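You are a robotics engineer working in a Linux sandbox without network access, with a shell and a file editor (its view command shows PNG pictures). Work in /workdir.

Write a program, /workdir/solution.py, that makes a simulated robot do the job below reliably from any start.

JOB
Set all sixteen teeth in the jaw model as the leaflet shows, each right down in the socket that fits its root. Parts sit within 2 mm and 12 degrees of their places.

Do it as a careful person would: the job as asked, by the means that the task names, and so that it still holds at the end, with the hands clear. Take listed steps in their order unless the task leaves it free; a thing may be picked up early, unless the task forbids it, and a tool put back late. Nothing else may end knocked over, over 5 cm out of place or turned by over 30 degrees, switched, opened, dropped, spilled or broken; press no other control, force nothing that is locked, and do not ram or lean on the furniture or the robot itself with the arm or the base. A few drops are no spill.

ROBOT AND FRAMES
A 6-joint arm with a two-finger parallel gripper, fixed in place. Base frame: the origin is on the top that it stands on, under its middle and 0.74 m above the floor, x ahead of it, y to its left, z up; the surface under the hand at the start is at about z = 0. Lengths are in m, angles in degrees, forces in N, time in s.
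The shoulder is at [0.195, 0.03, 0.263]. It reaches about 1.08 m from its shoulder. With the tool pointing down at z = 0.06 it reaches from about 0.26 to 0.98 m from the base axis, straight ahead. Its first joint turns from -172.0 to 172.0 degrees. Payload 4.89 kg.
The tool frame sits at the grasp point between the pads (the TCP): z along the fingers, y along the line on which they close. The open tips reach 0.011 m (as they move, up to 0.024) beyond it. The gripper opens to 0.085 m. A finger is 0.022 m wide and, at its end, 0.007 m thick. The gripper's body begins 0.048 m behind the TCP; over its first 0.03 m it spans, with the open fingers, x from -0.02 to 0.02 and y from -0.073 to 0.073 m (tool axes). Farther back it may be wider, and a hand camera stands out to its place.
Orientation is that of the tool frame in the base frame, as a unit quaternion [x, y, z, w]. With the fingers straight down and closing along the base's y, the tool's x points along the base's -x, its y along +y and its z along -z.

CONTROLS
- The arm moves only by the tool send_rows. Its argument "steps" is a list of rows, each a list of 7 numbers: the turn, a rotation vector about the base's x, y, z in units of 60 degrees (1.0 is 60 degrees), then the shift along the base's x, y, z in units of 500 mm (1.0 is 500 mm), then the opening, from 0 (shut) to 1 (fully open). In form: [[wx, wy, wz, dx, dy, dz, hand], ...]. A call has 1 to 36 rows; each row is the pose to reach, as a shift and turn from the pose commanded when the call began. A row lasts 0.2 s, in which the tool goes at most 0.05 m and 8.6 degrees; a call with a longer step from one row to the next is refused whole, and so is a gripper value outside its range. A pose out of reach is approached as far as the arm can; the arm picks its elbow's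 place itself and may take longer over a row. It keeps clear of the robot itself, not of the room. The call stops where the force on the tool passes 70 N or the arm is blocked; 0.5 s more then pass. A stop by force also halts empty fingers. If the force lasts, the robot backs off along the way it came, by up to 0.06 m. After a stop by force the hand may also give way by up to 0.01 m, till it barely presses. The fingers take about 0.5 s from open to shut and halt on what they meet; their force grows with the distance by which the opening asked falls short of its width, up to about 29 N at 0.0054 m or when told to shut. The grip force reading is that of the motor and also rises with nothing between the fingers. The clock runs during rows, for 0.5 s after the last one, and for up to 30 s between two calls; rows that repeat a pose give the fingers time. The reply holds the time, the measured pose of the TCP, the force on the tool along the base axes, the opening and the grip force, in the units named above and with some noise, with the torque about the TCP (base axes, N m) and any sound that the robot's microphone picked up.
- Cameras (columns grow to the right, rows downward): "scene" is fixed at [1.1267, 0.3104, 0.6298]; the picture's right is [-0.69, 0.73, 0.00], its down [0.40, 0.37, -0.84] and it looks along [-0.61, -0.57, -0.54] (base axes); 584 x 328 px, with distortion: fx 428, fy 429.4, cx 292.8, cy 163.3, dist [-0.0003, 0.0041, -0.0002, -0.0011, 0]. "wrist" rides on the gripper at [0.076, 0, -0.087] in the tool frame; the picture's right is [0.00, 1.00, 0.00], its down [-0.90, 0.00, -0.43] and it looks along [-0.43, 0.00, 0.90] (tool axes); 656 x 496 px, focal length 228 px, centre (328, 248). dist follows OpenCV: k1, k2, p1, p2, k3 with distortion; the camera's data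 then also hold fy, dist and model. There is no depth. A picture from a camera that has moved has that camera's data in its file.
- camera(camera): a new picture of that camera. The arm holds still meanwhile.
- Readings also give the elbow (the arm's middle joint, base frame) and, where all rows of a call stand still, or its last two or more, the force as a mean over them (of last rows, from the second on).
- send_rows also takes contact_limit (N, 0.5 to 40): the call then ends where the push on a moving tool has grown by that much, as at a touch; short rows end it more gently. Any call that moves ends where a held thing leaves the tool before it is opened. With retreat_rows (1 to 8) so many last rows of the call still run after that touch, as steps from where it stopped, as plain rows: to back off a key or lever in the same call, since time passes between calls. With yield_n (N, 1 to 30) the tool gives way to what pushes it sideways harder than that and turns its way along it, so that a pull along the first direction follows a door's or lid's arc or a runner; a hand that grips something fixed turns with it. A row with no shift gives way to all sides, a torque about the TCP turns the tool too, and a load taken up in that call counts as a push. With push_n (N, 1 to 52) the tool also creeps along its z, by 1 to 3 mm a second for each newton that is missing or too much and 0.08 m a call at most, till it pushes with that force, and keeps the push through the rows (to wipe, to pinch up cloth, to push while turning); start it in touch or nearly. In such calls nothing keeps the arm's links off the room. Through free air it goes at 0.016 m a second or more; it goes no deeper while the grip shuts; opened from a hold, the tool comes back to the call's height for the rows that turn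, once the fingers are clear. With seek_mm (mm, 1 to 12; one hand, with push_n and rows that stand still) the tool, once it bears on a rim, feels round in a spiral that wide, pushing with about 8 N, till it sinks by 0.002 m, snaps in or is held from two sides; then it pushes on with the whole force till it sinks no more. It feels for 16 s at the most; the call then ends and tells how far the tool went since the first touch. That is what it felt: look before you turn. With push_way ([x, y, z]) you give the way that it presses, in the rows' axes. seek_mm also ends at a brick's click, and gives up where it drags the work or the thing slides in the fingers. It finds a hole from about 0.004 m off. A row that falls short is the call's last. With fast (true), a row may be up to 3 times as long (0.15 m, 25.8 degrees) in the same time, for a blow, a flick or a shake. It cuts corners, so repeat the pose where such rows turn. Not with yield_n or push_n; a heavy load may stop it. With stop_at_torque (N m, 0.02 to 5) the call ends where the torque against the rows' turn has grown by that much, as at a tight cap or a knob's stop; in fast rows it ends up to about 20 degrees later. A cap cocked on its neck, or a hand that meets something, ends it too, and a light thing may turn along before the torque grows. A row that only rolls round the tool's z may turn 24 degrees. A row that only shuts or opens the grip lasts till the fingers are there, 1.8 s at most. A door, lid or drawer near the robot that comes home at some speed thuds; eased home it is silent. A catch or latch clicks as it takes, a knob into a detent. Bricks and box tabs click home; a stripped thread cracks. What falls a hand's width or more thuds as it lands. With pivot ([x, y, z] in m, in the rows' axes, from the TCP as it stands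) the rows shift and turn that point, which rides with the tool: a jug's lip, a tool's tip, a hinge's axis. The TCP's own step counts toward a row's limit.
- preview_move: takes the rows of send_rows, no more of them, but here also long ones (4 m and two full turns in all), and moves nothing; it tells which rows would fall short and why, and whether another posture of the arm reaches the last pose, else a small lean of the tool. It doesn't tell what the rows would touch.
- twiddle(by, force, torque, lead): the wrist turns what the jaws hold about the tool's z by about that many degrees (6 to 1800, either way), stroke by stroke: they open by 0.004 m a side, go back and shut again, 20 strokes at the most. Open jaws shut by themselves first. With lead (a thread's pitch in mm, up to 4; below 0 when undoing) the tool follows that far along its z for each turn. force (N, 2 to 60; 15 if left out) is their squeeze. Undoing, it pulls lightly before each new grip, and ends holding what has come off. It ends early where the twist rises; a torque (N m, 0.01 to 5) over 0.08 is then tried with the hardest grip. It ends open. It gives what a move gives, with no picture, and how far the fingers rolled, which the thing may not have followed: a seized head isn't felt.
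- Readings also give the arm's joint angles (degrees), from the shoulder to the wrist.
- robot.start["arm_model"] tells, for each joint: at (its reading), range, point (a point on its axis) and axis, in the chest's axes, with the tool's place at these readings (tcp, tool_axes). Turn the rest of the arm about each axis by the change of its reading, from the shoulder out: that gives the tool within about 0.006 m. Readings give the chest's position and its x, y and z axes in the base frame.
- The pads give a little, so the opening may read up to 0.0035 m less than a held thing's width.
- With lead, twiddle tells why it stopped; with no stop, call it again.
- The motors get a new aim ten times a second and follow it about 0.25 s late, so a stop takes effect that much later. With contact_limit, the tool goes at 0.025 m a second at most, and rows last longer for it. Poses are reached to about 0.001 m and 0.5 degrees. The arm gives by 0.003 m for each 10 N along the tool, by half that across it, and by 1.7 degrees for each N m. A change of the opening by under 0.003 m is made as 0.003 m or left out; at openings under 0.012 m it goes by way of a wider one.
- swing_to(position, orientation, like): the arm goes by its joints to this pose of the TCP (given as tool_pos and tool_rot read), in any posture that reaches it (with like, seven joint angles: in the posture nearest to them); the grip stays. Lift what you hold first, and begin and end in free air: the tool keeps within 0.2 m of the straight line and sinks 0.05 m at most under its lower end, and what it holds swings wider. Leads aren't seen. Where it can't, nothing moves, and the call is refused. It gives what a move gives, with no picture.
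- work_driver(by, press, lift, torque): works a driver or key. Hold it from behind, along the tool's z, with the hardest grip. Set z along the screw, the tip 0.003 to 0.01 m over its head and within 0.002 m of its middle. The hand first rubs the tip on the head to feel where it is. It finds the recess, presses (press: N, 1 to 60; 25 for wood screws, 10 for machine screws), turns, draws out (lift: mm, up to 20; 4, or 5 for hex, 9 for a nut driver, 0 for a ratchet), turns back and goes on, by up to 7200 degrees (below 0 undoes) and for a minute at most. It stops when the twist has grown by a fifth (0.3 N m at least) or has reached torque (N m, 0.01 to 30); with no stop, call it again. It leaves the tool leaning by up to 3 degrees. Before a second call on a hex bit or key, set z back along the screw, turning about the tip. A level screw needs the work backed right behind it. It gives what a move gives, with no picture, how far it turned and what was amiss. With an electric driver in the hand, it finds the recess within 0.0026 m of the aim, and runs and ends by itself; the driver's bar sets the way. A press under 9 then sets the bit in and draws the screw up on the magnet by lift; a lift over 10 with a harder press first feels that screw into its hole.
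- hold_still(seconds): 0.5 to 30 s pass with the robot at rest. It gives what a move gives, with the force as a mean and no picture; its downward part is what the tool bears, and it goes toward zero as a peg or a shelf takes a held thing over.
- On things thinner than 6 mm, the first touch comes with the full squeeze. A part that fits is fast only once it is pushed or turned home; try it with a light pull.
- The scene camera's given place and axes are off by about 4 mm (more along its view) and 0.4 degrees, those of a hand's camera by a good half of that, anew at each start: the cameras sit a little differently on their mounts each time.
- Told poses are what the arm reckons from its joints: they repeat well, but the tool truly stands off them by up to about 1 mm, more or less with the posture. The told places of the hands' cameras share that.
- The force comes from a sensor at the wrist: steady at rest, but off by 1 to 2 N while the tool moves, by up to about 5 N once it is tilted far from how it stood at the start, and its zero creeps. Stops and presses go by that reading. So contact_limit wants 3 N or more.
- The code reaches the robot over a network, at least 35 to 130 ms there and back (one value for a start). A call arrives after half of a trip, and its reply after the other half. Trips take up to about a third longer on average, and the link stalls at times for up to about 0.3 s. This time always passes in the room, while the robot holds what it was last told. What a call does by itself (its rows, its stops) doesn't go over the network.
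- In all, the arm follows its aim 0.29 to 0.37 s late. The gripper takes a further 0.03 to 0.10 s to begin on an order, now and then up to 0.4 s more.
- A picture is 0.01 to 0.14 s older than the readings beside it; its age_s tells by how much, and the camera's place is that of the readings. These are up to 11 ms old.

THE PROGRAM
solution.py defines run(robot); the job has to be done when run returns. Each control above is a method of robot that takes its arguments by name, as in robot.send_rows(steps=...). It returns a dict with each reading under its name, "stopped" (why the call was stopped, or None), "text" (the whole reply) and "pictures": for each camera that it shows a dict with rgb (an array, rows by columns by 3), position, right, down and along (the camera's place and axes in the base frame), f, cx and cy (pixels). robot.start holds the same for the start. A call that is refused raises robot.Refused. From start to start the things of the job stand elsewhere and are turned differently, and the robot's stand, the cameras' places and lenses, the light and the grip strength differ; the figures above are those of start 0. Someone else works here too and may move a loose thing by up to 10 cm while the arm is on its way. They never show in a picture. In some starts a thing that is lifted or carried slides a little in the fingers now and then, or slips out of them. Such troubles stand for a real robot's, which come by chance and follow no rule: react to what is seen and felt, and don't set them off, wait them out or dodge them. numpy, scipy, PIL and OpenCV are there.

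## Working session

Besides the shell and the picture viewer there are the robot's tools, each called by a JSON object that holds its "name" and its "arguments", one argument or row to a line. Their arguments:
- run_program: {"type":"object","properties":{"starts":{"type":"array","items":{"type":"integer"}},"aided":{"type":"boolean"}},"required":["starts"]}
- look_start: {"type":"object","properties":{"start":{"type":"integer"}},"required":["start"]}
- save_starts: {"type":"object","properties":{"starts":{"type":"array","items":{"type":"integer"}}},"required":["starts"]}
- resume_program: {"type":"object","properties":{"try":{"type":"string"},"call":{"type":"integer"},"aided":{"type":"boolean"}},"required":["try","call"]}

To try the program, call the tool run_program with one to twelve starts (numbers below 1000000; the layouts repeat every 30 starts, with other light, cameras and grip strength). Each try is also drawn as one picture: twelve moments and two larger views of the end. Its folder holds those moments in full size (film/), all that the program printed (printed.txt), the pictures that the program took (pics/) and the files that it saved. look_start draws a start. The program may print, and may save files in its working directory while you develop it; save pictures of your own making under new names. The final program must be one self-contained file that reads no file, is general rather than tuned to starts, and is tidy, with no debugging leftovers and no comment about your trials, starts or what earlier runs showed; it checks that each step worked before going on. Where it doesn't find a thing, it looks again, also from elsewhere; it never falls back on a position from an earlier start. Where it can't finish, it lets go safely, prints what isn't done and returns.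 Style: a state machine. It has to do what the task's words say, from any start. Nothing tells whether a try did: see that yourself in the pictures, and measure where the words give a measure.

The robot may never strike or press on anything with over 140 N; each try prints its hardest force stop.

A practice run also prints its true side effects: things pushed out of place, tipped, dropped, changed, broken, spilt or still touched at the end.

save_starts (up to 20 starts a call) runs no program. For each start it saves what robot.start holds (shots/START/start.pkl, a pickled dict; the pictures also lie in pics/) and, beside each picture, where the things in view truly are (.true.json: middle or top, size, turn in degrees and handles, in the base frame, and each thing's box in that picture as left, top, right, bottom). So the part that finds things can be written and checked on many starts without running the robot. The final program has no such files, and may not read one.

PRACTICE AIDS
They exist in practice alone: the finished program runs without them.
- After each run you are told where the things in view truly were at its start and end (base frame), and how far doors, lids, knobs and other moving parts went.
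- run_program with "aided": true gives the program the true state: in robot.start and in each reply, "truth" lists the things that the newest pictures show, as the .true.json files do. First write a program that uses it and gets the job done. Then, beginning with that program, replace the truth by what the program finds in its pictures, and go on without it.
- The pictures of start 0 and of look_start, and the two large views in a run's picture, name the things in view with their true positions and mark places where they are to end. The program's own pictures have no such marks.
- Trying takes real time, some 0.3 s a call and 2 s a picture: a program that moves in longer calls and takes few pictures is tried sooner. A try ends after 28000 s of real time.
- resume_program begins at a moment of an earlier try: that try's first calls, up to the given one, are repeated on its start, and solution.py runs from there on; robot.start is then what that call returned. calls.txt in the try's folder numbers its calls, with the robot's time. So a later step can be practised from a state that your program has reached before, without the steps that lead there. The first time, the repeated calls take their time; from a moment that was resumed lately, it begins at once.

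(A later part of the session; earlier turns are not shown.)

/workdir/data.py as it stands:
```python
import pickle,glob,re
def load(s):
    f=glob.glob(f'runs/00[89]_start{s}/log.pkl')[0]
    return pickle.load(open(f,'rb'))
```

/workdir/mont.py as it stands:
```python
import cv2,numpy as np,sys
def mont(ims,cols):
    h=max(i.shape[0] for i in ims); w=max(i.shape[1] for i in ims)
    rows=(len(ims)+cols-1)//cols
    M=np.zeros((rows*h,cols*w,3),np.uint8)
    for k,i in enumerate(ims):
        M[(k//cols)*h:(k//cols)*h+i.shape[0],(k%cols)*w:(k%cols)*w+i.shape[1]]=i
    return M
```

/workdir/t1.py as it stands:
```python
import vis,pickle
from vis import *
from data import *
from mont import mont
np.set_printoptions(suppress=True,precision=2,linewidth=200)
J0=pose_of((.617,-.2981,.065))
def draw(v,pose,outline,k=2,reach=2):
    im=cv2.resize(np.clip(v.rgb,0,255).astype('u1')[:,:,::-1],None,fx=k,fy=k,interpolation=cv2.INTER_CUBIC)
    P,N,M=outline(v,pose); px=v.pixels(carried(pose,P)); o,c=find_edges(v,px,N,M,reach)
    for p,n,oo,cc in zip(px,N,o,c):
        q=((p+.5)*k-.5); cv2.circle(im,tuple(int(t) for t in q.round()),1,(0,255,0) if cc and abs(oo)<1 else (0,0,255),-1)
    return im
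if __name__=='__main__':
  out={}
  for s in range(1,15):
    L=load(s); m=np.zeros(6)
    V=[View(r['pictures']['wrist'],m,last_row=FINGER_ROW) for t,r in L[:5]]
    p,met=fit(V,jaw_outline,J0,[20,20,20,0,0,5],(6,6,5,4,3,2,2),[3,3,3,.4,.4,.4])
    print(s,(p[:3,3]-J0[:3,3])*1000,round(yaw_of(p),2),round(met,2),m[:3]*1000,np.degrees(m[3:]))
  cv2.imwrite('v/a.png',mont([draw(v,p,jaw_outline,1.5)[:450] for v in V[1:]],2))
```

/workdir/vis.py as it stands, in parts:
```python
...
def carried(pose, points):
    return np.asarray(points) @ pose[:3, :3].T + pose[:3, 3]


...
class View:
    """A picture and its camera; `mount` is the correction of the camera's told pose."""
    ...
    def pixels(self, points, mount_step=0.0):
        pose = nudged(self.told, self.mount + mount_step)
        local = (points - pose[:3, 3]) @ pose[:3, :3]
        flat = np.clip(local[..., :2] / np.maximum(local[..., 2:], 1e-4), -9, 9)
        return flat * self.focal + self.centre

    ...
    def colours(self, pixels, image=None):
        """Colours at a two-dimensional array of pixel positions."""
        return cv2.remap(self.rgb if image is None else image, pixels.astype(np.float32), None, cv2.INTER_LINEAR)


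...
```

{"name": "run_program", "arguments": {
  "starts": [15,16,17,18,19,20]
}}

```text
start 15: the program ran to its end; ended at 32 s after 21 calls; force stops 0; side effects: none; picture: runs/010_start15/film.png
truly, at the start (base frame, m): molar tooth middle [0.9, -0.201, 0.041], turned 180.0 degrees; incisor tooth middle [0.824, -0.201, 0.044], turned -180.0 degrees; premolar tooth middle [0.9, -0.267, 0.042], turned -180.0 degrees; wisdom tooth middle [0.824, -0.267, 0.043], turned -180.0 degrees; canine tooth middle [0.9, -0.333, 0.045], turned -180.0 degrees; molar tooth middle [0.824, -0.333, 0.041], turned -180.0 degrees; incisor tooth middle [0.9, -0.399, 0.044], turned -180.0 degrees; premolar tooth middle [0.824, -0.399, 0.042], turned -180.0 degrees; premolar tooth middle [0.41, -0.201, 0.042], turned 180.0 degrees; molar tooth middle [0.334, -0.201, 0.041], turned -180.0 degrees; wisdom tooth middle [0.41, -0.267, 0.043], turned 180.0 degrees; incisor tooth middle [0.334, -0.267, 0.044], turned -180.0 degrees; incisor tooth middle [0.41, -0.333, 0.044], turned 180.0 degrees; canine tooth middle [0.334, -0.333, 0.045], turned -180.0 degrees; molar tooth middle [0.41, -0.399, 0.041], turned -180.0 degrees; premolar tooth middle [0.334, -0.399, 0.042], turned 180.0 degrees
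truly, at the end (base frame, m): molar tooth middle [0.9, -0.201, 0.041], turned 180.0 degrees; incisor tooth middle [0.824, -0.201, 0.044], turned -180.0 degrees; premolar tooth middle [0.9, -0.267, 0.042], turned -180.0 degrees; wisdom tooth middle [0.824, -0.267, 0.043], turned -180.0 degrees; canine tooth middle [0.9, -0.333, 0.045], turned -180.0 degrees; molar tooth middle [0.824, -0.333, 0.041], turned -180.0 degrees; incisor tooth middle [0.9, -0.399, 0.044], turned -180.0 degrees; premolar tooth middle [0.824, -0.399, 0.042], turned -180.0 degrees; premolar tooth middle [0.41, -0.201, 0.042], turned 180.0 degrees; molar tooth middle [0.334, -0.201, 0.041], turned -180.0 degrees; wisdom tooth middle [0.41, -0.267, 0.043], turned 180.0 degrees; incisor tooth middle [0.334, -0.267, 0.044], turned -180.0 degrees; incisor tooth middle [0.41, -0.333, 0.044], turned 180.0 degrees; canine tooth middle [0.334, -0.333, 0.045], turned -180.0 degrees; molar tooth middle [0.41, -0.399, 0.041], turned -180.0 degrees; premolar tooth middle [0.334, -0.399, 0.042], turned 180.0 degrees
0.84600276 [ 0.619 -0.302  0.065] 0.0

start 16: the program ran to its end; ended at 32 s after 21 calls; force stops 0; side effects: none; picture: runs/010_start16/film.png
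truly, at the start (base frame, m): molar tooth middle [0.9, -0.201, 0.041], turned 180.0 degrees; incisor tooth middle [0.824, -0.201, 0.044], turned -180.0 degrees; premolar tooth middle [0.9, -0.267, 0.042], turned -180.0 degrees; wisdom tooth middle [0.824, -0.267, 0.043], turned -180.0 degrees; canine tooth middle [0.9, -0.333, 0.045], turned -180.0 degrees; molar tooth middle [0.824, -0.333, 0.041], turned -180.0 degrees; incisor tooth middle [0.9, -0.399, 0.044], turned -180.0 degrees; premolar tooth middle [0.824, -0.399, 0.042], turned -180.0 degrees; premolar tooth middle [0.41, -0.201, 0.042], turned 180.0 degrees; molar tooth middle [0.334, -0.201, 0.041], turned -180.0 degrees; wisdom tooth middle [0.41, -0.267, 0.043], turned 180.0 degrees; incisor tooth middle [0.334, -0.267, 0.044], turned -180.0 degrees; incisor tooth middle [0.41, -0.333, 0.044], turned 180.0 degrees; canine tooth middle [0.334, -0.333, 0.045], turned -180.0 degrees; molar tooth middle [0.41, -0.399, 0.041], turned -180.0 degrees; premolar tooth middle [0.334, -0.399, 0.042], turned 180.0 degrees
truly, at the end (base frame, m): molar tooth middle [0.9, -0.201, 0.041], turned 180.0 degrees; incisor tooth middle [0.824, -0.201, 0.044], turned -180.0 degrees; premolar tooth middle [0.9, -0.267, 0.042], turned -180.0 degrees; wisdom tooth middle [0.824, -0.267, 0.043], turned -180.0 degrees; canine tooth middle [0.9, -0.333, 0.045], turned -180.0 degrees; molar tooth middle [0.824, -0.333, 0.041], turned -180.0 degrees; incisor tooth middle [0.9, -0.399, 0.044], turned -180.0 degrees; premolar tooth middle [0.824, -0.399, 0.042], turned -180.0 degrees; premolar tooth middle [0.41, -0.201, 0.042], turned 180.0 degrees; molar tooth middle [0.334, -0.201, 0.041], turned -180.0 degrees; wisdom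 tooth middle [0.41, -0.267, 0.043], turned 180.0 degrees; incisor tooth middle [0.334, -0.267, 0.044], turned -180.0 degrees; incisor tooth middle [0.41, -0.333, 0.044], turned 180.0 degrees; canine tooth middle [0.334, -0.333, 0.045], turned -180.0 degrees; molar tooth middle [0.41, -0.399, 0.041], turned -180.0 degrees; premolar tooth middle [0.334, -0.399, 0.042], turned 180.0 degrees
0.84194666 [ 0.622 -0.299  0.065] -2.0

start 17: the program ran to its end; ended at 32 s after 21 calls; force stops 0; side effects: none; picture: runs/010_start17/film.png
truly, at the start (base frame, m): molar tooth middle [0.9, -0.201, 0.041], turned 180.0 degrees; incisor tooth middle [0.824, -0.201, 0.044], turned -180.0 degrees; premolar tooth middle [0.9, -0.267, 0.042], turned -180.0 degrees; wisdom tooth middle [0.824, -0.267, 0.043], turned -180.0 degrees; canine tooth middle [0.9, -0.333, 0.045], turned -180.0 degrees; molar tooth middle [0.824, -0.333, 0.041], turned -180.0 degrees; incisor tooth middle [0.9, -0.399, 0.044], turned -180.0 degrees; premolar tooth middle [0.824, -0.399, 0.042], turned -180.0 degrees; premolar tooth middle [0.41, -0.201, 0.042], turned 180.0 degrees; molar tooth middle [0.334, -0.201, 0.041], turned -180.0 degrees; wisdom tooth middle [0.41, -0.267, 0.043], turned 180.0 degrees; incisor tooth middle [0.334, -0.267, 0.044], turned -180.0 degrees; incisor tooth middle [0.41, -0.333, 0.044], turned 180.0 degrees; canine tooth middle [0.334, -0.333, 0.045], turned -180.0 degrees; molar tooth middle [0.41, -0.399, 0.041], turned -180.0 degrees; premolar tooth middle [0.334, -0.399, 0.042], turned 180.0 degrees
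truly, at the end (base frame, m): molar tooth middle [0.9, -0.201, 0.041], turned 180.0 degrees; incisor tooth middle [0.824, -0.201, 0.044], turned -180.0 degrees; premolar tooth middle [0.9, -0.267, 0.042], turned -180.0 degrees; wisdom tooth middle [0.824, -0.267, 0.043], turned -180.0 degrees; canine tooth middle [0.9, -0.333, 0.045], turned -180.0 degrees; molar tooth middle [0.824, -0.333, 0.041], turned -180.0 degrees; incisor tooth middle [0.9, -0.399, 0.044], turned -180.0 degrees; premolar tooth middle [0.824, -0.399, 0.042], turned -180.0 degrees; premolar tooth middle [0.41, -0.201, 0.042], turned 180.0 degrees; molar tooth middle [0.334, -0.201, 0.041], turned -180.0 degrees; wisdom tooth middle [0.41, -0.267, 0.043], turned 180.0 degrees; incisor tooth middle [0.334, -0.267, 0.044], turned -180.0 degrees; incisor tooth middle [0.41, -0.333, 0.044], turned 180.0 degrees; canine tooth middle [0.334, -0.333, 0.045], turned -180.0 degrees; molar tooth middle [0.41, -0.399, 0.041], turned -180.0 degrees; premolar tooth middle [0.334, -0.399, 0.042], turned 180.0 degrees
0.8604373 [ 0.616 -0.305  0.065] 0.0

start 18: the program ran to its end; ended at 31 s after 21 calls; force stops 0; side effects: none; picture: runs/010_start18/film.png
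truly, at the start (base frame, m): molar tooth middle [0.9, -0.201, 0.041], turned 180.0 degrees; incisor tooth middle [0.824, -0.201, 0.044], turned -180.0 degrees; premolar tooth middle [0.9, -0.267, 0.042], turned -180.0 degrees; wisdom tooth middle [0.824, -0.267, 0.043], turned -180.0 degrees; canine tooth middle [0.9, -0.333, 0.045], turned -180.0 degrees; molar tooth middle [0.824, -0.333, 0.041], turned -180.0 degrees; incisor tooth middle [0.9, -0.399, 0.044], turned -180.0 degrees; premolar tooth middle [0.824, -0.399, 0.042], turned -180.0 degrees; premolar tooth middle [0.41, -0.201, 0.042], turned 180.0 degrees; molar tooth middle [0.334, -0.201, 0.041], turned -180.0 degrees; wisdom tooth middle [0.41, -0.267, 0.043], turned 180.0 degrees; incisor tooth middle [0.334, -0.267, 0.044], turned -180.0 degrees; incisor tooth middle [0.41, -0.333, 0.044], turned 180.0 degrees; canine tooth middle [0.334, -0.333, 0.045], turned -180.0 degrees; molar tooth middle [0.41, -0.399, 0.041], turned -180.0 degrees; premolar tooth middle [0.334, -0.399, 0.042], turned 180.0 degrees
truly, at the end (base frame, m): molar tooth middle [0.9, -0.201, 0.041], turned 180.0 degrees; incisor tooth middle [0.824, -0.201, 0.044], turned -180.0 degrees; premolar tooth middle [0.9, -0.267, 0.042], turned -180.0 degrees; wisdom tooth middle [0.824, -0.267, 0.043], turned -180.0 degrees; canine tooth middle [0.9, -0.333, 0.045], turned -180.0 degrees; molar tooth middle [0.824, -0.333, 0.041], turned -180.0 degrees; incisor tooth middle [0.9, -0.399, 0.044], turned -180.0 degrees; premolar tooth middle [0.824, -0.399, 0.042], turned -180.0 degrees; premolar tooth middle [0.41, -0.201, 0.042], turned 180.0 degrees; molar tooth middle [0.334, -0.201, 0.041], turned -180.0 degrees; wisdom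 tooth middle [0.41, -0.267, 0.043], turned 180.0 degrees; incisor tooth middle [0.334, -0.267, 0.044], turned -180.0 degrees; incisor tooth middle [0.41, -0.333, 0.044], turned 180.0 degrees; canine tooth middle [0.334, -0.333, 0.045], turned -180.0 degrees; molar tooth middle [0.41, -0.399, 0.041], turned -180.0 degrees; jaw model middle [0.617, -0.298, 0.037], turned -180.0 degrees
0.18112372 [ 0.619 -0.308  0.065] -8.0

start 19: the program ran to its end; ended at 31 s after 21 calls; force stops 0; side effects: none; picture: runs/010_start19/film.png
truly, at the start (base frame, m): molar tooth middle [0.9, -0.201, 0.041], turned 180.0 degrees; incisor tooth middle [0.824, -0.201, 0.044], turned -180.0 degrees; premolar tooth middle [0.9, -0.267, 0.042], turned -180.0 degrees; wisdom tooth middle [0.824, -0.267, 0.043], turned -180.0 degrees; canine tooth middle [0.9, -0.333, 0.045], turned -180.0 degrees; molar tooth middle [0.824, -0.333, 0.041], turned -180.0 degrees; incisor tooth middle [0.9, -0.399, 0.044], turned -180.0 degrees; premolar tooth middle [0.824, -0.399, 0.042], turned -180.0 degrees; premolar tooth middle [0.41, -0.201, 0.042], turned 180.0 degrees; molar tooth middle [0.334, -0.201, 0.041], turned -180.0 degrees; wisdom tooth middle [0.41, -0.267, 0.043], turned 180.0 degrees; incisor tooth middle [0.334, -0.267, 0.044], turned -180.0 degrees; incisor tooth middle [0.41, -0.333, 0.044], turned 180.0 degrees; canine tooth middle [0.334, -0.333, 0.045], turned -180.0 degrees; molar tooth middle [0.41, -0.399, 0.041], turned -180.0 degrees; premolar tooth middle [0.334, -0.399, 0.042], turned 180.0 degrees
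truly, at the end (base frame, m): molar tooth middle [0.9, -0.201, 0.041], turned 180.0 degrees; incisor tooth middle [0.824, -0.201, 0.044], turned -180.0 degrees; premolar tooth middle [0.9, -0.267, 0.042], turned -180.0 degrees; wisdom tooth middle [0.824, -0.267, 0.043], turned -180.0 degrees; canine tooth middle [0.9, -0.333, 0.045], turned -180.0 degrees; molar tooth middle [0.824, -0.333, 0.041], turned -180.0 degrees; incisor tooth middle [0.9, -0.399, 0.044], turned -180.0 degrees; premolar tooth middle [0.824, -0.399, 0.042], turned -180.0 degrees; premolar tooth middle [0.41, -0.201, 0.042], turned 180.0 degrees; molar tooth middle [0.334, -0.201, 0.041], turned -180.0 degrees; wisdom tooth middle [0.41, -0.267, 0.043], turned 180.0 degrees; incisor tooth middle [0.334, -0.267, 0.044], turned -180.0 degrees; incisor tooth middle [0.41, -0.333, 0.044], turned 180.0 degrees; canine tooth middle [0.334, -0.333, 0.045], turned -180.0 degrees; molar tooth middle [0.41, -0.399, 0.041], turned -180.0 degrees; premolar tooth middle [0.334, -0.399, 0.042], turned 180.0 degrees
0.80666965 [ 0.619 -0.305  0.065] 0.0

start 20: the program ran to its end; ended at 34 s after 21 calls; force stops 0; side effects: none; picture: runs/010_start20/film.png
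truly, at the start (base frame, m): molar tooth middle [0.9, -0.201, 0.041], turned 180.0 degrees; incisor tooth middle [0.824, -0.201, 0.044], turned -180.0 degrees; premolar tooth middle [0.9, -0.267, 0.042], turned -180.0 degrees; wisdom tooth middle [0.824, -0.267, 0.043], turned -180.0 degrees; canine tooth middle [0.9, -0.333, 0.045], turned -180.0 degrees; molar tooth middle [0.824, -0.333, 0.041], turned -180.0 degrees; incisor tooth middle [0.9, -0.399, 0.044], turned -180.0 degrees; premolar tooth middle [0.824, -0.399, 0.042], turned -180.0 degrees; premolar tooth middle [0.41, -0.201, 0.042], turned 180.0 degrees; molar tooth middle [0.334, -0.201, 0.041], turned -180.0 degrees; wisdom tooth middle [0.41, -0.267, 0.043], turned 180.0 degrees; incisor tooth middle [0.334, -0.267, 0.044], turned -180.0 degrees; incisor tooth middle [0.41, -0.333, 0.044], turned 180.0 degrees; canine tooth middle [0.334, -0.333, 0.045], turned -180.0 degrees; molar tooth middle [0.41, -0.399, 0.041], turned -180.0 degrees; premolar tooth middle [0.334, -0.399, 0.042], turned 180.0 degrees
truly, at the end (base frame, m): molar tooth middle [0.9, -0.201, 0.041], turned 180.0 degrees; incisor tooth middle [0.824, -0.201, 0.044], turned -180.0 degrees; premolar tooth middle [0.9, -0.267, 0.042], turned -180.0 degrees; wisdom tooth middle [0.824, -0.267, 0.043], turned -180.0 degrees; canine tooth middle [0.9, -0.333, 0.045], turned -180.0 degrees; molar tooth middle [0.824, -0.333, 0.041], turned -180.0 degrees; incisor tooth middle [0.9, -0.399, 0.044], turned -180.0 degrees; premolar tooth middle [0.824, -0.399, 0.042], turned -180.0 degrees; premolar tooth middle [0.41, -0.201, 0.042], turned 180.0 degrees; molar tooth middle [0.334, -0.201, 0.041], turned -180.0 degrees; wisdom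 tooth middle [0.41, -0.267, 0.043], turned 180.0 degrees; incisor tooth middle [0.334, -0.267, 0.044], turned -180.0 degrees; incisor tooth middle [0.41, -0.333, 0.044], turned 180.0 degrees; canine tooth middle [0.334, -0.333, 0.045], turned -180.0 degrees; molar tooth middle [0.41, -0.399, 0.041], turned -180.0 degrees; premolar tooth middle [0.334, -0.399, 0.042], turned 180.0 degrees
0.7902202 [ 0.616 -0.305  0.065] 0.0
```

```bash
cd /workdir && cat > t7.py <<'EOF'
from t1 import *
ims=[]
for s in range(15,21):
    L=pickle.load(open(f'runs/010_start{s}/log.pkl','rb'))
    ims.append(L[0][1]['pictures']['wrist']['rgb'][:300,:,::-1])
    v=View(L[0][1]['pictures']['wrist'])
    print(s,[v.colours(v.pixels(carried(J0,[[p]])),cv2.blur(v.rgb,(3,3)))[0,0].round() for p in [(.084,-.052,0),(0,0,-.037),(.15,0,-.056),(.245,0,-.02),(-.245,0,-.02),(0,.18,-.065)]])
cv2.imwrite('v/a.png',mont(ims,3))
EOF
python3 t7.py
```

```text
15 [array([230., 127., 125.], dtype=float32), array([238., 220., 204.], dtype=float32), array([190., 154., 115.], dtype=float32), array([120.,  78.,  54.], dtype=float32), array([138.,  90.,  64.], dtype=float32), array([132., 142., 121.], dtype=float32)]
16 [array([224., 122., 115.], dtype=float32), array([227., 203., 180.], dtype=float32), array([187., 144., 103.], dtype=float32), array([129.,  82.,  56.], dtype=float32), array([136.,  87.,  60.], dtype=float32), array([135., 141., 116.], dtype=float32)]
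17 [array([215., 116., 114.], dtype=float32), array([230., 201., 180.], dtype=float32), array([181., 141., 103.], dtype=float32), array([115.,  74.,  51.], dtype=float32), array([115.,  72.,  48.], dtype=float32), array([121., 128., 106.], dtype=float32)]
18 [array([254., 223., 230.], dtype=float32), array([255., 255., 255.], dtype=float32), array([255., 255., 209.], dtype=float32), array([201., 140., 107.], dtype=float32), array([240., 169., 127.], dtype=float32), array([236., 255., 238.], dtype=float32)]
19 [array([216., 131., 135.], dtype=float32), array([223., 214., 203.], dtype=float32), array([176., 153., 117.], dtype=float32), array([112.,  80.,  58.], dtype=float32), array([129.,  93.,  68.], dtype=float32), array([126., 147., 131.], dtype=float32)]
20 [array([223., 134., 136.], dtype=float32), array([229., 224., 214.], dtype=float32), array([186., 164., 126.], dtype=float32), array([125.,  90.,  66.], dtype=float32), array([121.,  86.,  60.], dtype=float32), array([125., 148., 130.], dtype=float32)]
```

View /workdir/v/a.png

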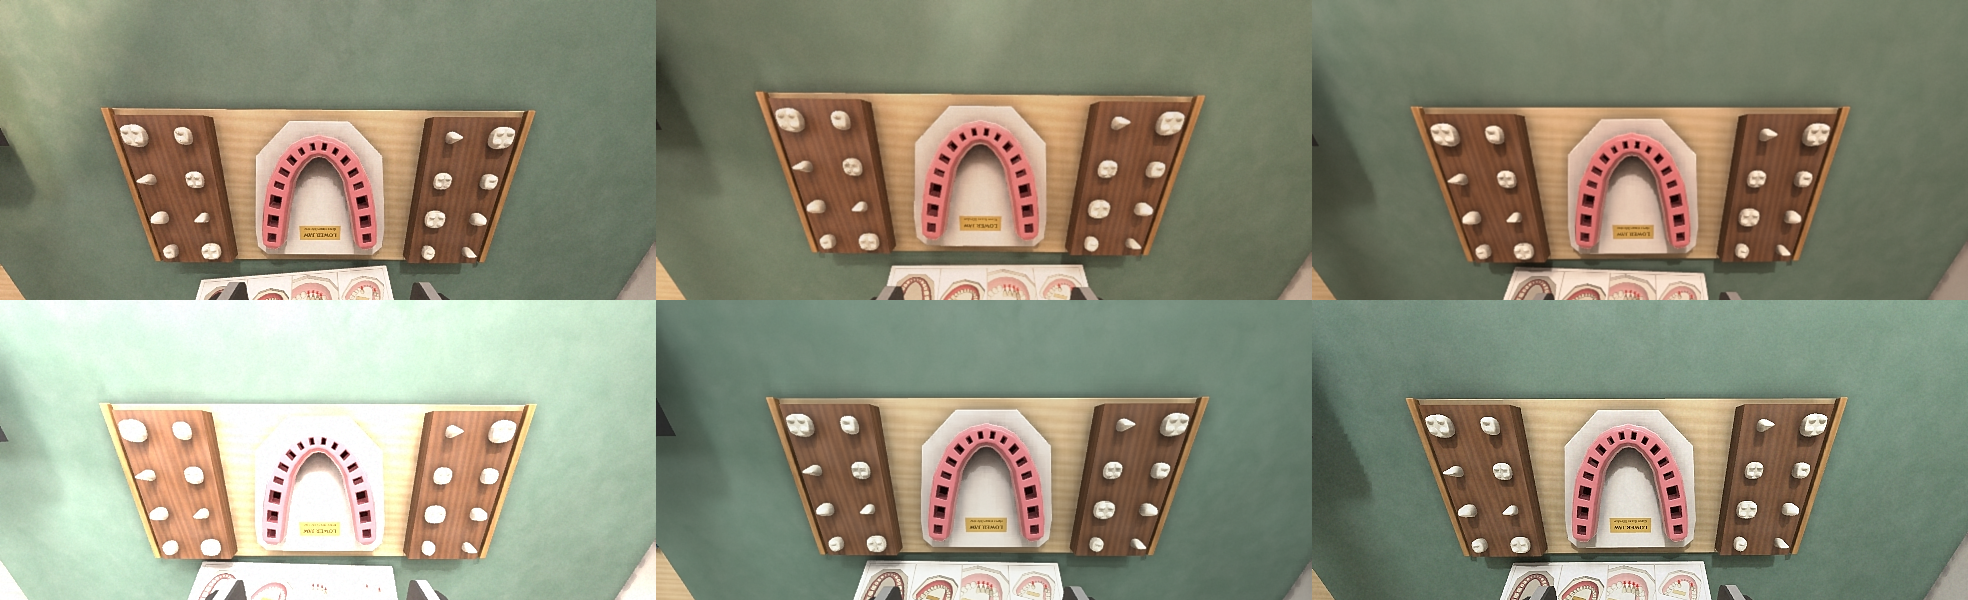

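```bash
cd /workdir && cat > t7.py <<'EOF'
from t1 import *
import glob,json
L=pickle.load(open(f'runs/010_start18/log.pkl','rb'))
ims=[L[k][1]['pictures']['wrist']['rgb'][:330,:,::-1] for k in (1,2,3,5,6,8)]
cv2.imwrite('v/a.png',mont(ims,3))
for s in range(15,21):
    L=pickle.load(open(f'runs/010_start{s}/log.pkl','rb'))
    print(s,[int(r['pictures']['wrist']['rgb'].mean()) for _,r in L])
for s in range(1,15):
    print(s,[int(r['pictures']['wrist']['rgb'].mean()) for _,r in load(s)[:12]])
o=[]
for f in sorted(glob.glob('shots/*/start.pkl'),key=lambda f:int(f.split('/')[1])):
    st=pickle.load(open(f,'rb')); o.append((f.split('/')[1],*[int(p['rgb'].mean()) for p in st['pictures'].values()]))
print(o)
names=set()
for f in glob.glob('shots/*/pics/*.true.json'):
    j=json.load(open(f)); j=j if isinstance(j,list) else j.get('things',j)
    for t in j: 
        if not t['name'].endswith('tooth'): names.add((t['name'],tuple(t.get('centre',())),t.get('yaw')))
print(sorted(names)[:40])
EOF
python3 t7.py
```

```text
15 [122, 128, 143, 127, 136, 142, 120, 131, 118, 127]
16 [118, 117, 119, 123, 127, 130, 111, 117, 118, 115]
17 [111, 117, 126, 118, 118, 133, 113, 124, 113, 115]
18 [190, 198, 198, 190, 190, 198, 182, 195, 191, 187]
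19 [123, 122, 148, 131, 139, 132, 119, 129, 117, 116]
20 [122, 122, 134, 131, 124, 134, 112, 102, 118, 117]
1 [121, 101, 115, 116, 124, 96, 105, 97, 104, 104, 108, 112]
2 [110, 108, 116, 116, 119, 97, 109, 111, 103, 104, 112, 106]
3 [138, 125, 128, 121, 136, 117, 120, 122, 124, 124, 122, 111]
4 [147, 142, 137, 132, 142, 122, 123, 137, 122, 126, 122, 126]
5 [123, 111, 118, 113, 128, 104, 103, 108, 112, 97, 114, 100]
6 [126, 115, 120, 122, 129, 106, 107, 111, 114, 112, 111, 118]
7 [131, 116, 137, 124, 132, 115, 114, 109, 116, 112, 115, 111]
8 [137, 125, 153, 122, 150, 119, 119, 129, 130, 121, 130, 119]
9 [135, 126, 137, 130, 136, 127, 120, 116, 125, 128, 128, 123]
10 [119, 102, 105, 116, 116, 111, 99, 95, 109, 99, 104, 105]
11 [98, 93, 101, 97, 112, 97, 96, 98, 93, 98, 96, 95]
12 [96, 84, 93, 96, 97, 94, 93, 88, 83, 91, 84, 93]
13 [125, 103, 116, 101, 105, 110, 106, 97, 107, 103, 98, 103]
14 [114, 107, 113, 101, 117, 94, 99, 101, 98, 98, 99, 102]
[('0', 146, 118), ('1', 143, 110), ('2', 155, 136), ('3', 164, 117), ('4', 151, 133), ('5', 154, 108), ('6', 134, 125), ('7', 160, 120), ('8', 162, 127), ('9', 148, 120), ('10', 135, 116), ('11', 136, 106), ('12', 128, 101), ('13', 147, 123), ('14', 142, 123), ('15', 142, 124), ('16', 145, 114), ('17', 122, 107), ('18', 153, 192), ('19', 125, 126), ('20', 136, 131), ('21', 137, 120), ('22', 176, 123), ('23', 145, 108), ('24', 138, 143), ('25', 152, 111), ('26', 127, 119), ('27', 133, 120), ('28', 152, 106), ('29', 158, 123), ('30', 158, 135), ('31', 156, 137), ('32', 164, 135), ('33', 130, 119), ('41', 155, 123), ('60', 163, 123), ('71', 156, 119), ('100', 136, 131), ('1000', 161, 133), ('12345', 130, 123)]
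[('jaw model', (0.617, -0.298, 0.037), -180.0), ('tooth board', (0.617, -0.3, 0.023), -180.0)]
```

View /workdir/v/a.png

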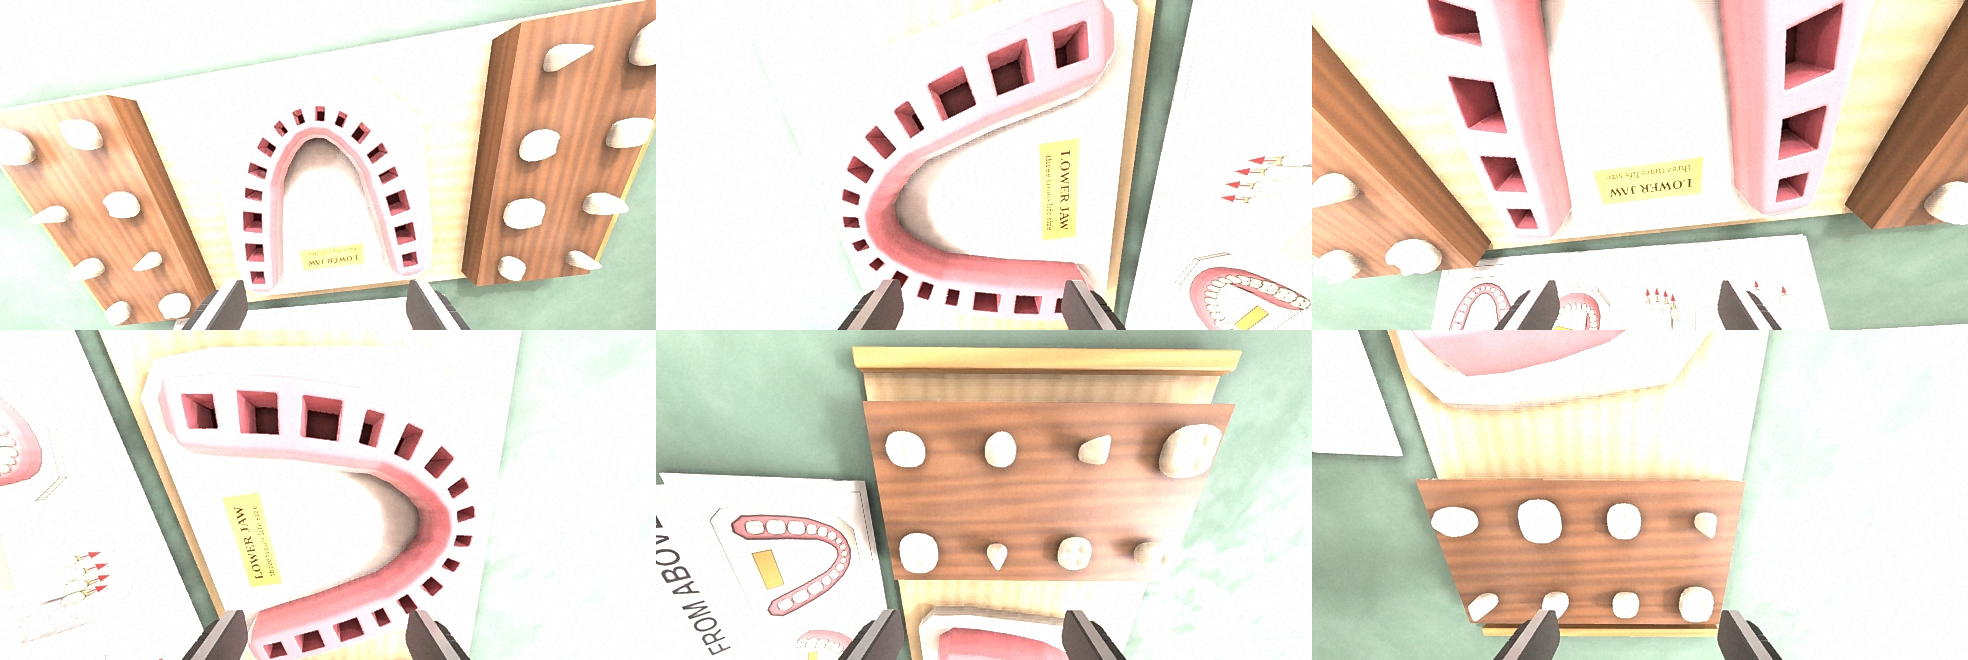

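{"name": "save_starts", "arguments": {
  "starts": [2001,2002,2003,2004,2005,2006,2007,2008,2009,2010,2011,2012,2013,2014,2015,2016,2017,2018,2019,2020]
}}

```text
shots/2001: start.pkl, pics/000_scene.true.json, pics/000_wrist.true.json
shots/2002: start.pkl, pics/000_scene.true.json, pics/000_wrist.true.json
shots/2003: start.pkl, pics/000_scene.true.json, pics/000_wrist.true.json
shots/2004: start.pkl, pics/000_scene.true.json, pics/000_wrist.true.json
shots/2005: start.pkl, pics/000_scene.true.json, pics/000_wrist.true.json
shots/2006: start.pkl, pics/000_scene.true.json, pics/000_wrist.true.json
shots/2007: start.pkl, pics/000_scene.true.json, pics/000_wrist.true.json
shots/2008: start.pkl, pics/000_scene.true.json, pics/000_wrist.true.json
shots/2009: start.pkl, pics/000_scene.true.json, pics/000_wrist.true.json
shots/2010: start.pkl, pics/000_scene.true.json, pics/000_wrist.true.json
shots/2011: start.pkl, pics/000_scene.true.json, pics/000_wrist.true.json
shots/2012: start.pkl, pics/000_scene.true.json, pics/000_wrist.true.json
shots/2013: start.pkl, pics/000_scene.true.json, pics/000_wrist.true.json
shots/2014: start.pkl, pics/000_scene.true.json, pics/000_wrist.true.json
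shots/2015: start.pkl, pics/000_scene.true.json, pics/000_wrist.true.json
shots/2016: start.pkl, pics/000_scene.true.json, pics/000_wrist.true.json
shots/2017: start.pkl, pics/000_scene.true.json, pics/000_wrist.true.json
shots/2018: start.pkl, pics/000_scene.true.json, pics/000_wrist.true.json
shots/2019: start.pkl, pics/000_scene.true.json, pics/000_wrist.true.json
shots/2020: start.pkl, pics/000_scene.true.json, pics/000_wrist.true.json
```

{"name": "save_starts", "arguments": {
  "starts": [2021,2022,2023,2024,2025,2026,2027,2028,2029,2030,2031,2032,2033,2034,2035,2036,2037,2038,2039,2040]
}}

```text
shots/2021: start.pkl, pics/000_scene.true.json, pics/000_wrist.true.json
shots/2022: start.pkl, pics/000_scene.true.json, pics/000_wrist.true.json
shots/2023: start.pkl, pics/000_scene.true.json, pics/000_wrist.true.json
shots/2024: start.pkl, pics/000_scene.true.json, pics/000_wrist.true.json
shots/2025: start.pkl, pics/000_scene.true.json, pics/000_wrist.true.json
shots/2026: start.pkl, pics/000_scene.true.json, pics/000_wrist.true.json
shots/2027: start.pkl, pics/000_scene.true.json, pics/000_wrist.true.json
shots/2028: start.pkl, pics/000_scene.true.json, pics/000_wrist.true.json
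shots/2029: start.pkl, pics/000_scene.true.json, pics/000_wrist.true.json
shots/2030: start.pkl, pics/000_scene.true.json, pics/000_wrist.true.json
shots/2031: start.pkl, pics/000_scene.true.json, pics/000_wrist.true.json
shots/2032: start.pkl, pics/000_scene.true.json, pics/000_wrist.true.json
shots/2033: start.pkl, pics/000_scene.true.json, pics/000_wrist.true.json
shots/2034: start.pkl, pics/000_scene.true.json, pics/000_wrist.true.json
shots/2035: start.pkl, pics/000_scene.true.json, pics/000_wrist.true.json
shots/2036: start.pkl, pics/000_scene.true.json, pics/000_wrist.true.json
shots/2037: start.pkl, pics/000_scene.true.json, pics/000_wrist.true.json
shots/2038: start.pkl, pics/000_scene.true.json, pics/000_wrist.true.json
shots/2039: start.pkl, pics/000_scene.true.json, pics/000_wrist.true.json
shots/2040: start.pkl, pics/000_scene.true.json, pics/000_wrist.true.json
```

{"name": "save_starts", "arguments": {
  "starts": [2041,2042,2043,2044,2045,2046,2047,2048,2049,2050,2051,2052,2053,2054,2055,2056,2057,2058,2059,2060]
}}

```text
shots/2041: start.pkl, pics/000_scene.true.json, pics/000_wrist.true.json
shots/2042: start.pkl, pics/000_scene.true.json, pics/000_wrist.true.json
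shots/2043: start.pkl, pics/000_scene.true.json, pics/000_wrist.true.json
shots/2044: start.pkl, pics/000_scene.true.json, pics/000_wrist.true.json
shots/2045: start.pkl, pics/000_scene.true.json, pics/000_wrist.true.json
shots/2046: start.pkl, pics/000_scene.true.json, pics/000_wrist.true.json
shots/2047: start.pkl, pics/000_scene.true.json, pics/000_wrist.true.json
shots/2048: start.pkl, pics/000_scene.true.json, pics/000_wrist.true.json
shots/2049: start.pkl, pics/000_scene.true.json, pics/000_wrist.true.json
shots/2050: start.pkl, pics/000_scene.true.json, pics/000_wrist.true.json
shots/2051: start.pkl, pics/000_scene.true.json, pics/000_wrist.true.json
shots/2052: start.pkl, pics/000_scene.true.json, pics/000_wrist.true.json
shots/2053: start.pkl, pics/000_scene.true.json, pics/000_wrist.true.json
shots/2054: start.pkl, pics/000_scene.true.json, pics/000_wrist.true.json
shots/2055: start.pkl, pics/000_scene.true.json, pics/000_wrist.true.json
shots/2056: start.pkl, pics/000_scene.true.json, pics/000_wrist.true.json
shots/2057: start.pkl, pics/000_scene.true.json, pics/000_wrist.true.json
shots/2058: start.pkl, pics/000_scene.true.json, pics/000_wrist.true.json
shots/2059: start.pkl, pics/000_scene.true.json, pics/000_wrist.true.json
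shots/2060: start.pkl, pics/000_scene.true.json, pics/000_wrist.true.json
```

{"name": "save_starts", "arguments": {
  "starts": [2061,2062,2063,2064,2065,2066,2067,2068,2069,2070,2071,2072,2073,2074,2075,2076,2077,2078,2079,2080]
}}

```text
shots/2061: start.pkl, pics/000_scene.true.json, pics/000_wrist.true.json
shots/2062: start.pkl, pics/000_scene.true.json, pics/000_wrist.true.json
shots/2063: start.pkl, pics/000_scene.true.json, pics/000_wrist.true.json
shots/2064: start.pkl, pics/000_scene.true.json, pics/000_wrist.true.json
shots/2065: start.pkl, pics/000_scene.true.json, pics/000_wrist.true.json
shots/2066: start.pkl, pics/000_scene.true.json, pics/000_wrist.true.json
shots/2067: start.pkl, pics/000_scene.true.json, pics/000_wrist.true.json
shots/2068: start.pkl, pics/000_scene.true.json, pics/000_wrist.true.json
shots/2069: start.pkl, pics/000_scene.true.json, pics/000_wrist.true.json
shots/2070: start.pkl, pics/000_scene.true.json, pics/000_wrist.true.json
shots/2071: start.pkl, pics/000_scene.true.json, pics/000_wrist.true.json
shots/2072: start.pkl, pics/000_scene.true.json, pics/000_wrist.true.json
shots/2073: start.pkl, pics/000_scene.true.json, pics/000_wrist.true.json
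shots/2074: start.pkl, pics/000_scene.true.json, pics/000_wrist.true.json
shots/2075: start.pkl, pics/000_scene.true.json, pics/000_wrist.true.json
shots/2076: start.pkl, pics/000_scene.true.json, pics/000_wrist.true.json
shots/2077: start.pkl, pics/000_scene.true.json, pics/000_wrist.true.json
shots/2078: start.pkl, pics/000_scene.true.json, pics/000_wrist.true.json
shots/2079: start.pkl, pics/000_scene.true.json, pics/000_wrist.true.json
shots/2080: start.pkl, pics/000_scene.true.json, pics/000_wrist.true.json
```

{"name": "save_starts", "arguments": {
  "starts": [48,78,108,138,168,2081,2082,2083,2084,2085,2086,2087,2088,2089,2090,2091,2092,2093,2094,2095]
}}

```text
shots/48: start.pkl, pics/000_scene.true.json, pics/000_wrist.true.json
shots/78: start.pkl, pics/000_scene.true.json, pics/000_wrist.true.json
shots/108: start.pkl, pics/000_scene.true.json, pics/000_wrist.true.json
shots/138: start.pkl, pics/000_scene.true.json, pics/000_wrist.true.json
shots/168: start.pkl, pics/000_scene.true.json, pics/000_wrist.true.json
shots/2081: start.pkl, pics/000_scene.true.json, pics/000_wrist.true.json
shots/2082: start.pkl, pics/000_scene.true.json, pics/000_wrist.true.json
shots/2083: start.pkl, pics/000_scene.true.json, pics/000_wrist.true.json
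shots/2084: start.pkl, pics/000_scene.true.json, pics/000_wrist.true.json
shots/2085: start.pkl, pics/000_scene.true.json, pics/000_wrist.true.json
shots/2086: start.pkl, pics/000_scene.true.json, pics/000_wrist.true.json
shots/2087: start.pkl, pics/000_scene.true.json, pics/000_wrist.true.json
shots/2088: start.pkl, pics/000_scene.true.json, pics/000_wrist.true.json
shots/2089: start.pkl, pics/000_scene.true.json, pics/000_wrist.true.json
shots/2090: start.pkl, pics/000_scene.true.json, pics/000_wrist.true.json
shots/2091: start.pkl, pics/000_scene.true.json, pics/000_wrist.true.json
shots/2092: start.pkl, pics/000_scene.true.json, pics/000_wrist.true.json
shots/2093: start.pkl, pics/000_scene.true.json, pics/000_wrist.true.json
shots/2094: start.pkl, pics/000_scene.true.json, pics/000_wrist.true.json
shots/2095: start.pkl, pics/000_scene.true.json, pics/000_wrist.true.json
```

```bash
cd /workdir && cat > t8.py <<'EOF'
from t1 import *
import glob
R=[]
for f in sorted(glob.glob('shots/*/start.pkl'),key=lambda f:int(f.split('/')[1])):
    st=pickle.load(open(f,'rb')); pic=st['pictures']['wrist']; im=pic['rgb'].astype('f')
    g=im[420:480,280:380].mean(2); noise=np.median(np.abs(g-cv2.blur(g,(3,3))))*1.5
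    e=cv2.Laplacian(cv2.GaussianBlur(im.mean(2),(0,0),.6),cv2.CV_32F); e2=cv2.Laplacian(cv2.GaussianBlur(im.mean(2),(0,0),2),cv2.CV_32F)
    sharp=np.percentile(np.abs(e),99)/np.percentile(np.abs(e2),99)
    R.append((int(f.split('/')[1]),im[:270].mean(),(im[:270].min(2)>250).mean(),noise,sharp,im[:270,:,0].mean()/im[:270,:,2].mean(),st['pictures']['scene']['rgb'].mean(),pic['rgb']))
A=np.array([r[:7] for r in R]); print(len(A))
for j,n in enumerate(['mean','sat','noise','sharp','R/B','scene'],1):
    o=np.argsort(A[:,j]); print(n,[(int(A[i,0]),round(A[i,j],2)) for i in [*o[:4],o[len(o)//2],*o[-7:]]])
pick=[*np.argsort(A[:,1])[:2],*np.argsort(A[:,1])[-4:],*np.argsort(A[:,3])[-2:],*np.argsort(A[:,4])[:2],np.argsort(A[:,5])[0],np.argsort(A[:,5])[-1]]
print([R[i][0] for i in pick])
cv2.imwrite('v/a.png',mont([cv2.resize(R[i][7][:400,:,::-1],None,fx=.7,fy=.7,interpolation=cv2.INTER_AREA) for i in pick],4))
EOF
python3 t8.py
```

```text
140
mean [(2066, np.float64(100.1)), (2041, np.float64(102.43)), (2069, np.float64(110.15)), (28, np.float64(110.25)), (100, np.float64(138.87)), (2019, np.float64(173.33)), (2095, np.float64(175.67)), (2088, np.float64(177.78)), (2065, np.float64(182.0)), (2073, np.float64(182.06)), (2008, np.float64(193.49)), (18, np.float64(231.79))]
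sat [(1, np.float64(0.0)), (3, np.float64(0.0)), (5, np.float64(0.0)), (14, np.float64(0.0)), (2054, np.float64(0.0)), (24, np.float64(0.02)), (2032, np.float64(0.02)), (2073, np.float64(0.03)), (2087, np.float64(0.04)), (2008, np.float64(0.05)), (2019, np.float64(0.11)), (18, np.float64(0.45))]
noise [(2047, np.float64(0.44)), (2022, np.float64(0.44)), (2067, np.float64(0.44)), (4, np.float64(0.5)), (2043, np.float64(0.83)), (24, np.float64(1.67)), (2092, np.float64(1.67)), (2048, np.float64(1.78)), (2009, np.float64(1.78)), (2080, np.float64(1.83)), (2003, np.float64(1.83)), (108, np.float64(1.83))]
sharp [(2006, np.float64(3.11)), (2062, np.float64(3.13)), (2048, np.float64(3.23)), (2013, np.float64(3.24)), (2050, np.float64(5.43)), (2029, np.float64(8.68)), (2040, np.float64(8.75)), (2005, np.float64(8.79)), (2046, np.float64(8.91)), (20, np.float64(9.02)), (2045, np.float64(9.25)), (6, np.float64(9.71))]
R/B [(28, np.float64(0.93)), (5, np.float64(0.94)), (12345, np.float64(0.95)), (2072, np.float64(0.96)), (2024, np.float64(1.18)), (4, np.float64(1.37)), (2040, np.float64(1.38)), (2084, np.float64(1.4)), (16, np.float64(1.4)), (2006, np.float64(1.41)), (2077, np.float64(1.42)), (15, np.float64(1.42))]
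scene [(2066, np.float64(120.9)), (2064, np.float64(121.72)), (17, np.float64(122.88)), (2055, np.float64(123.25)), (9, np.float64(148.81)), (2026, np.float64(166.9)), (2062, np.float64(170.78)), (2088, np.float64(172.25)), (2021, np.float64(173.83)), (22, np.float64(176.22)), (168, np.float64(183.09)), (2010, np.float64(191.55))]
[2066, 2041, 2065, 2073, 2008, 18, 2003, 108, 2006, 2062, 28, 15]
```

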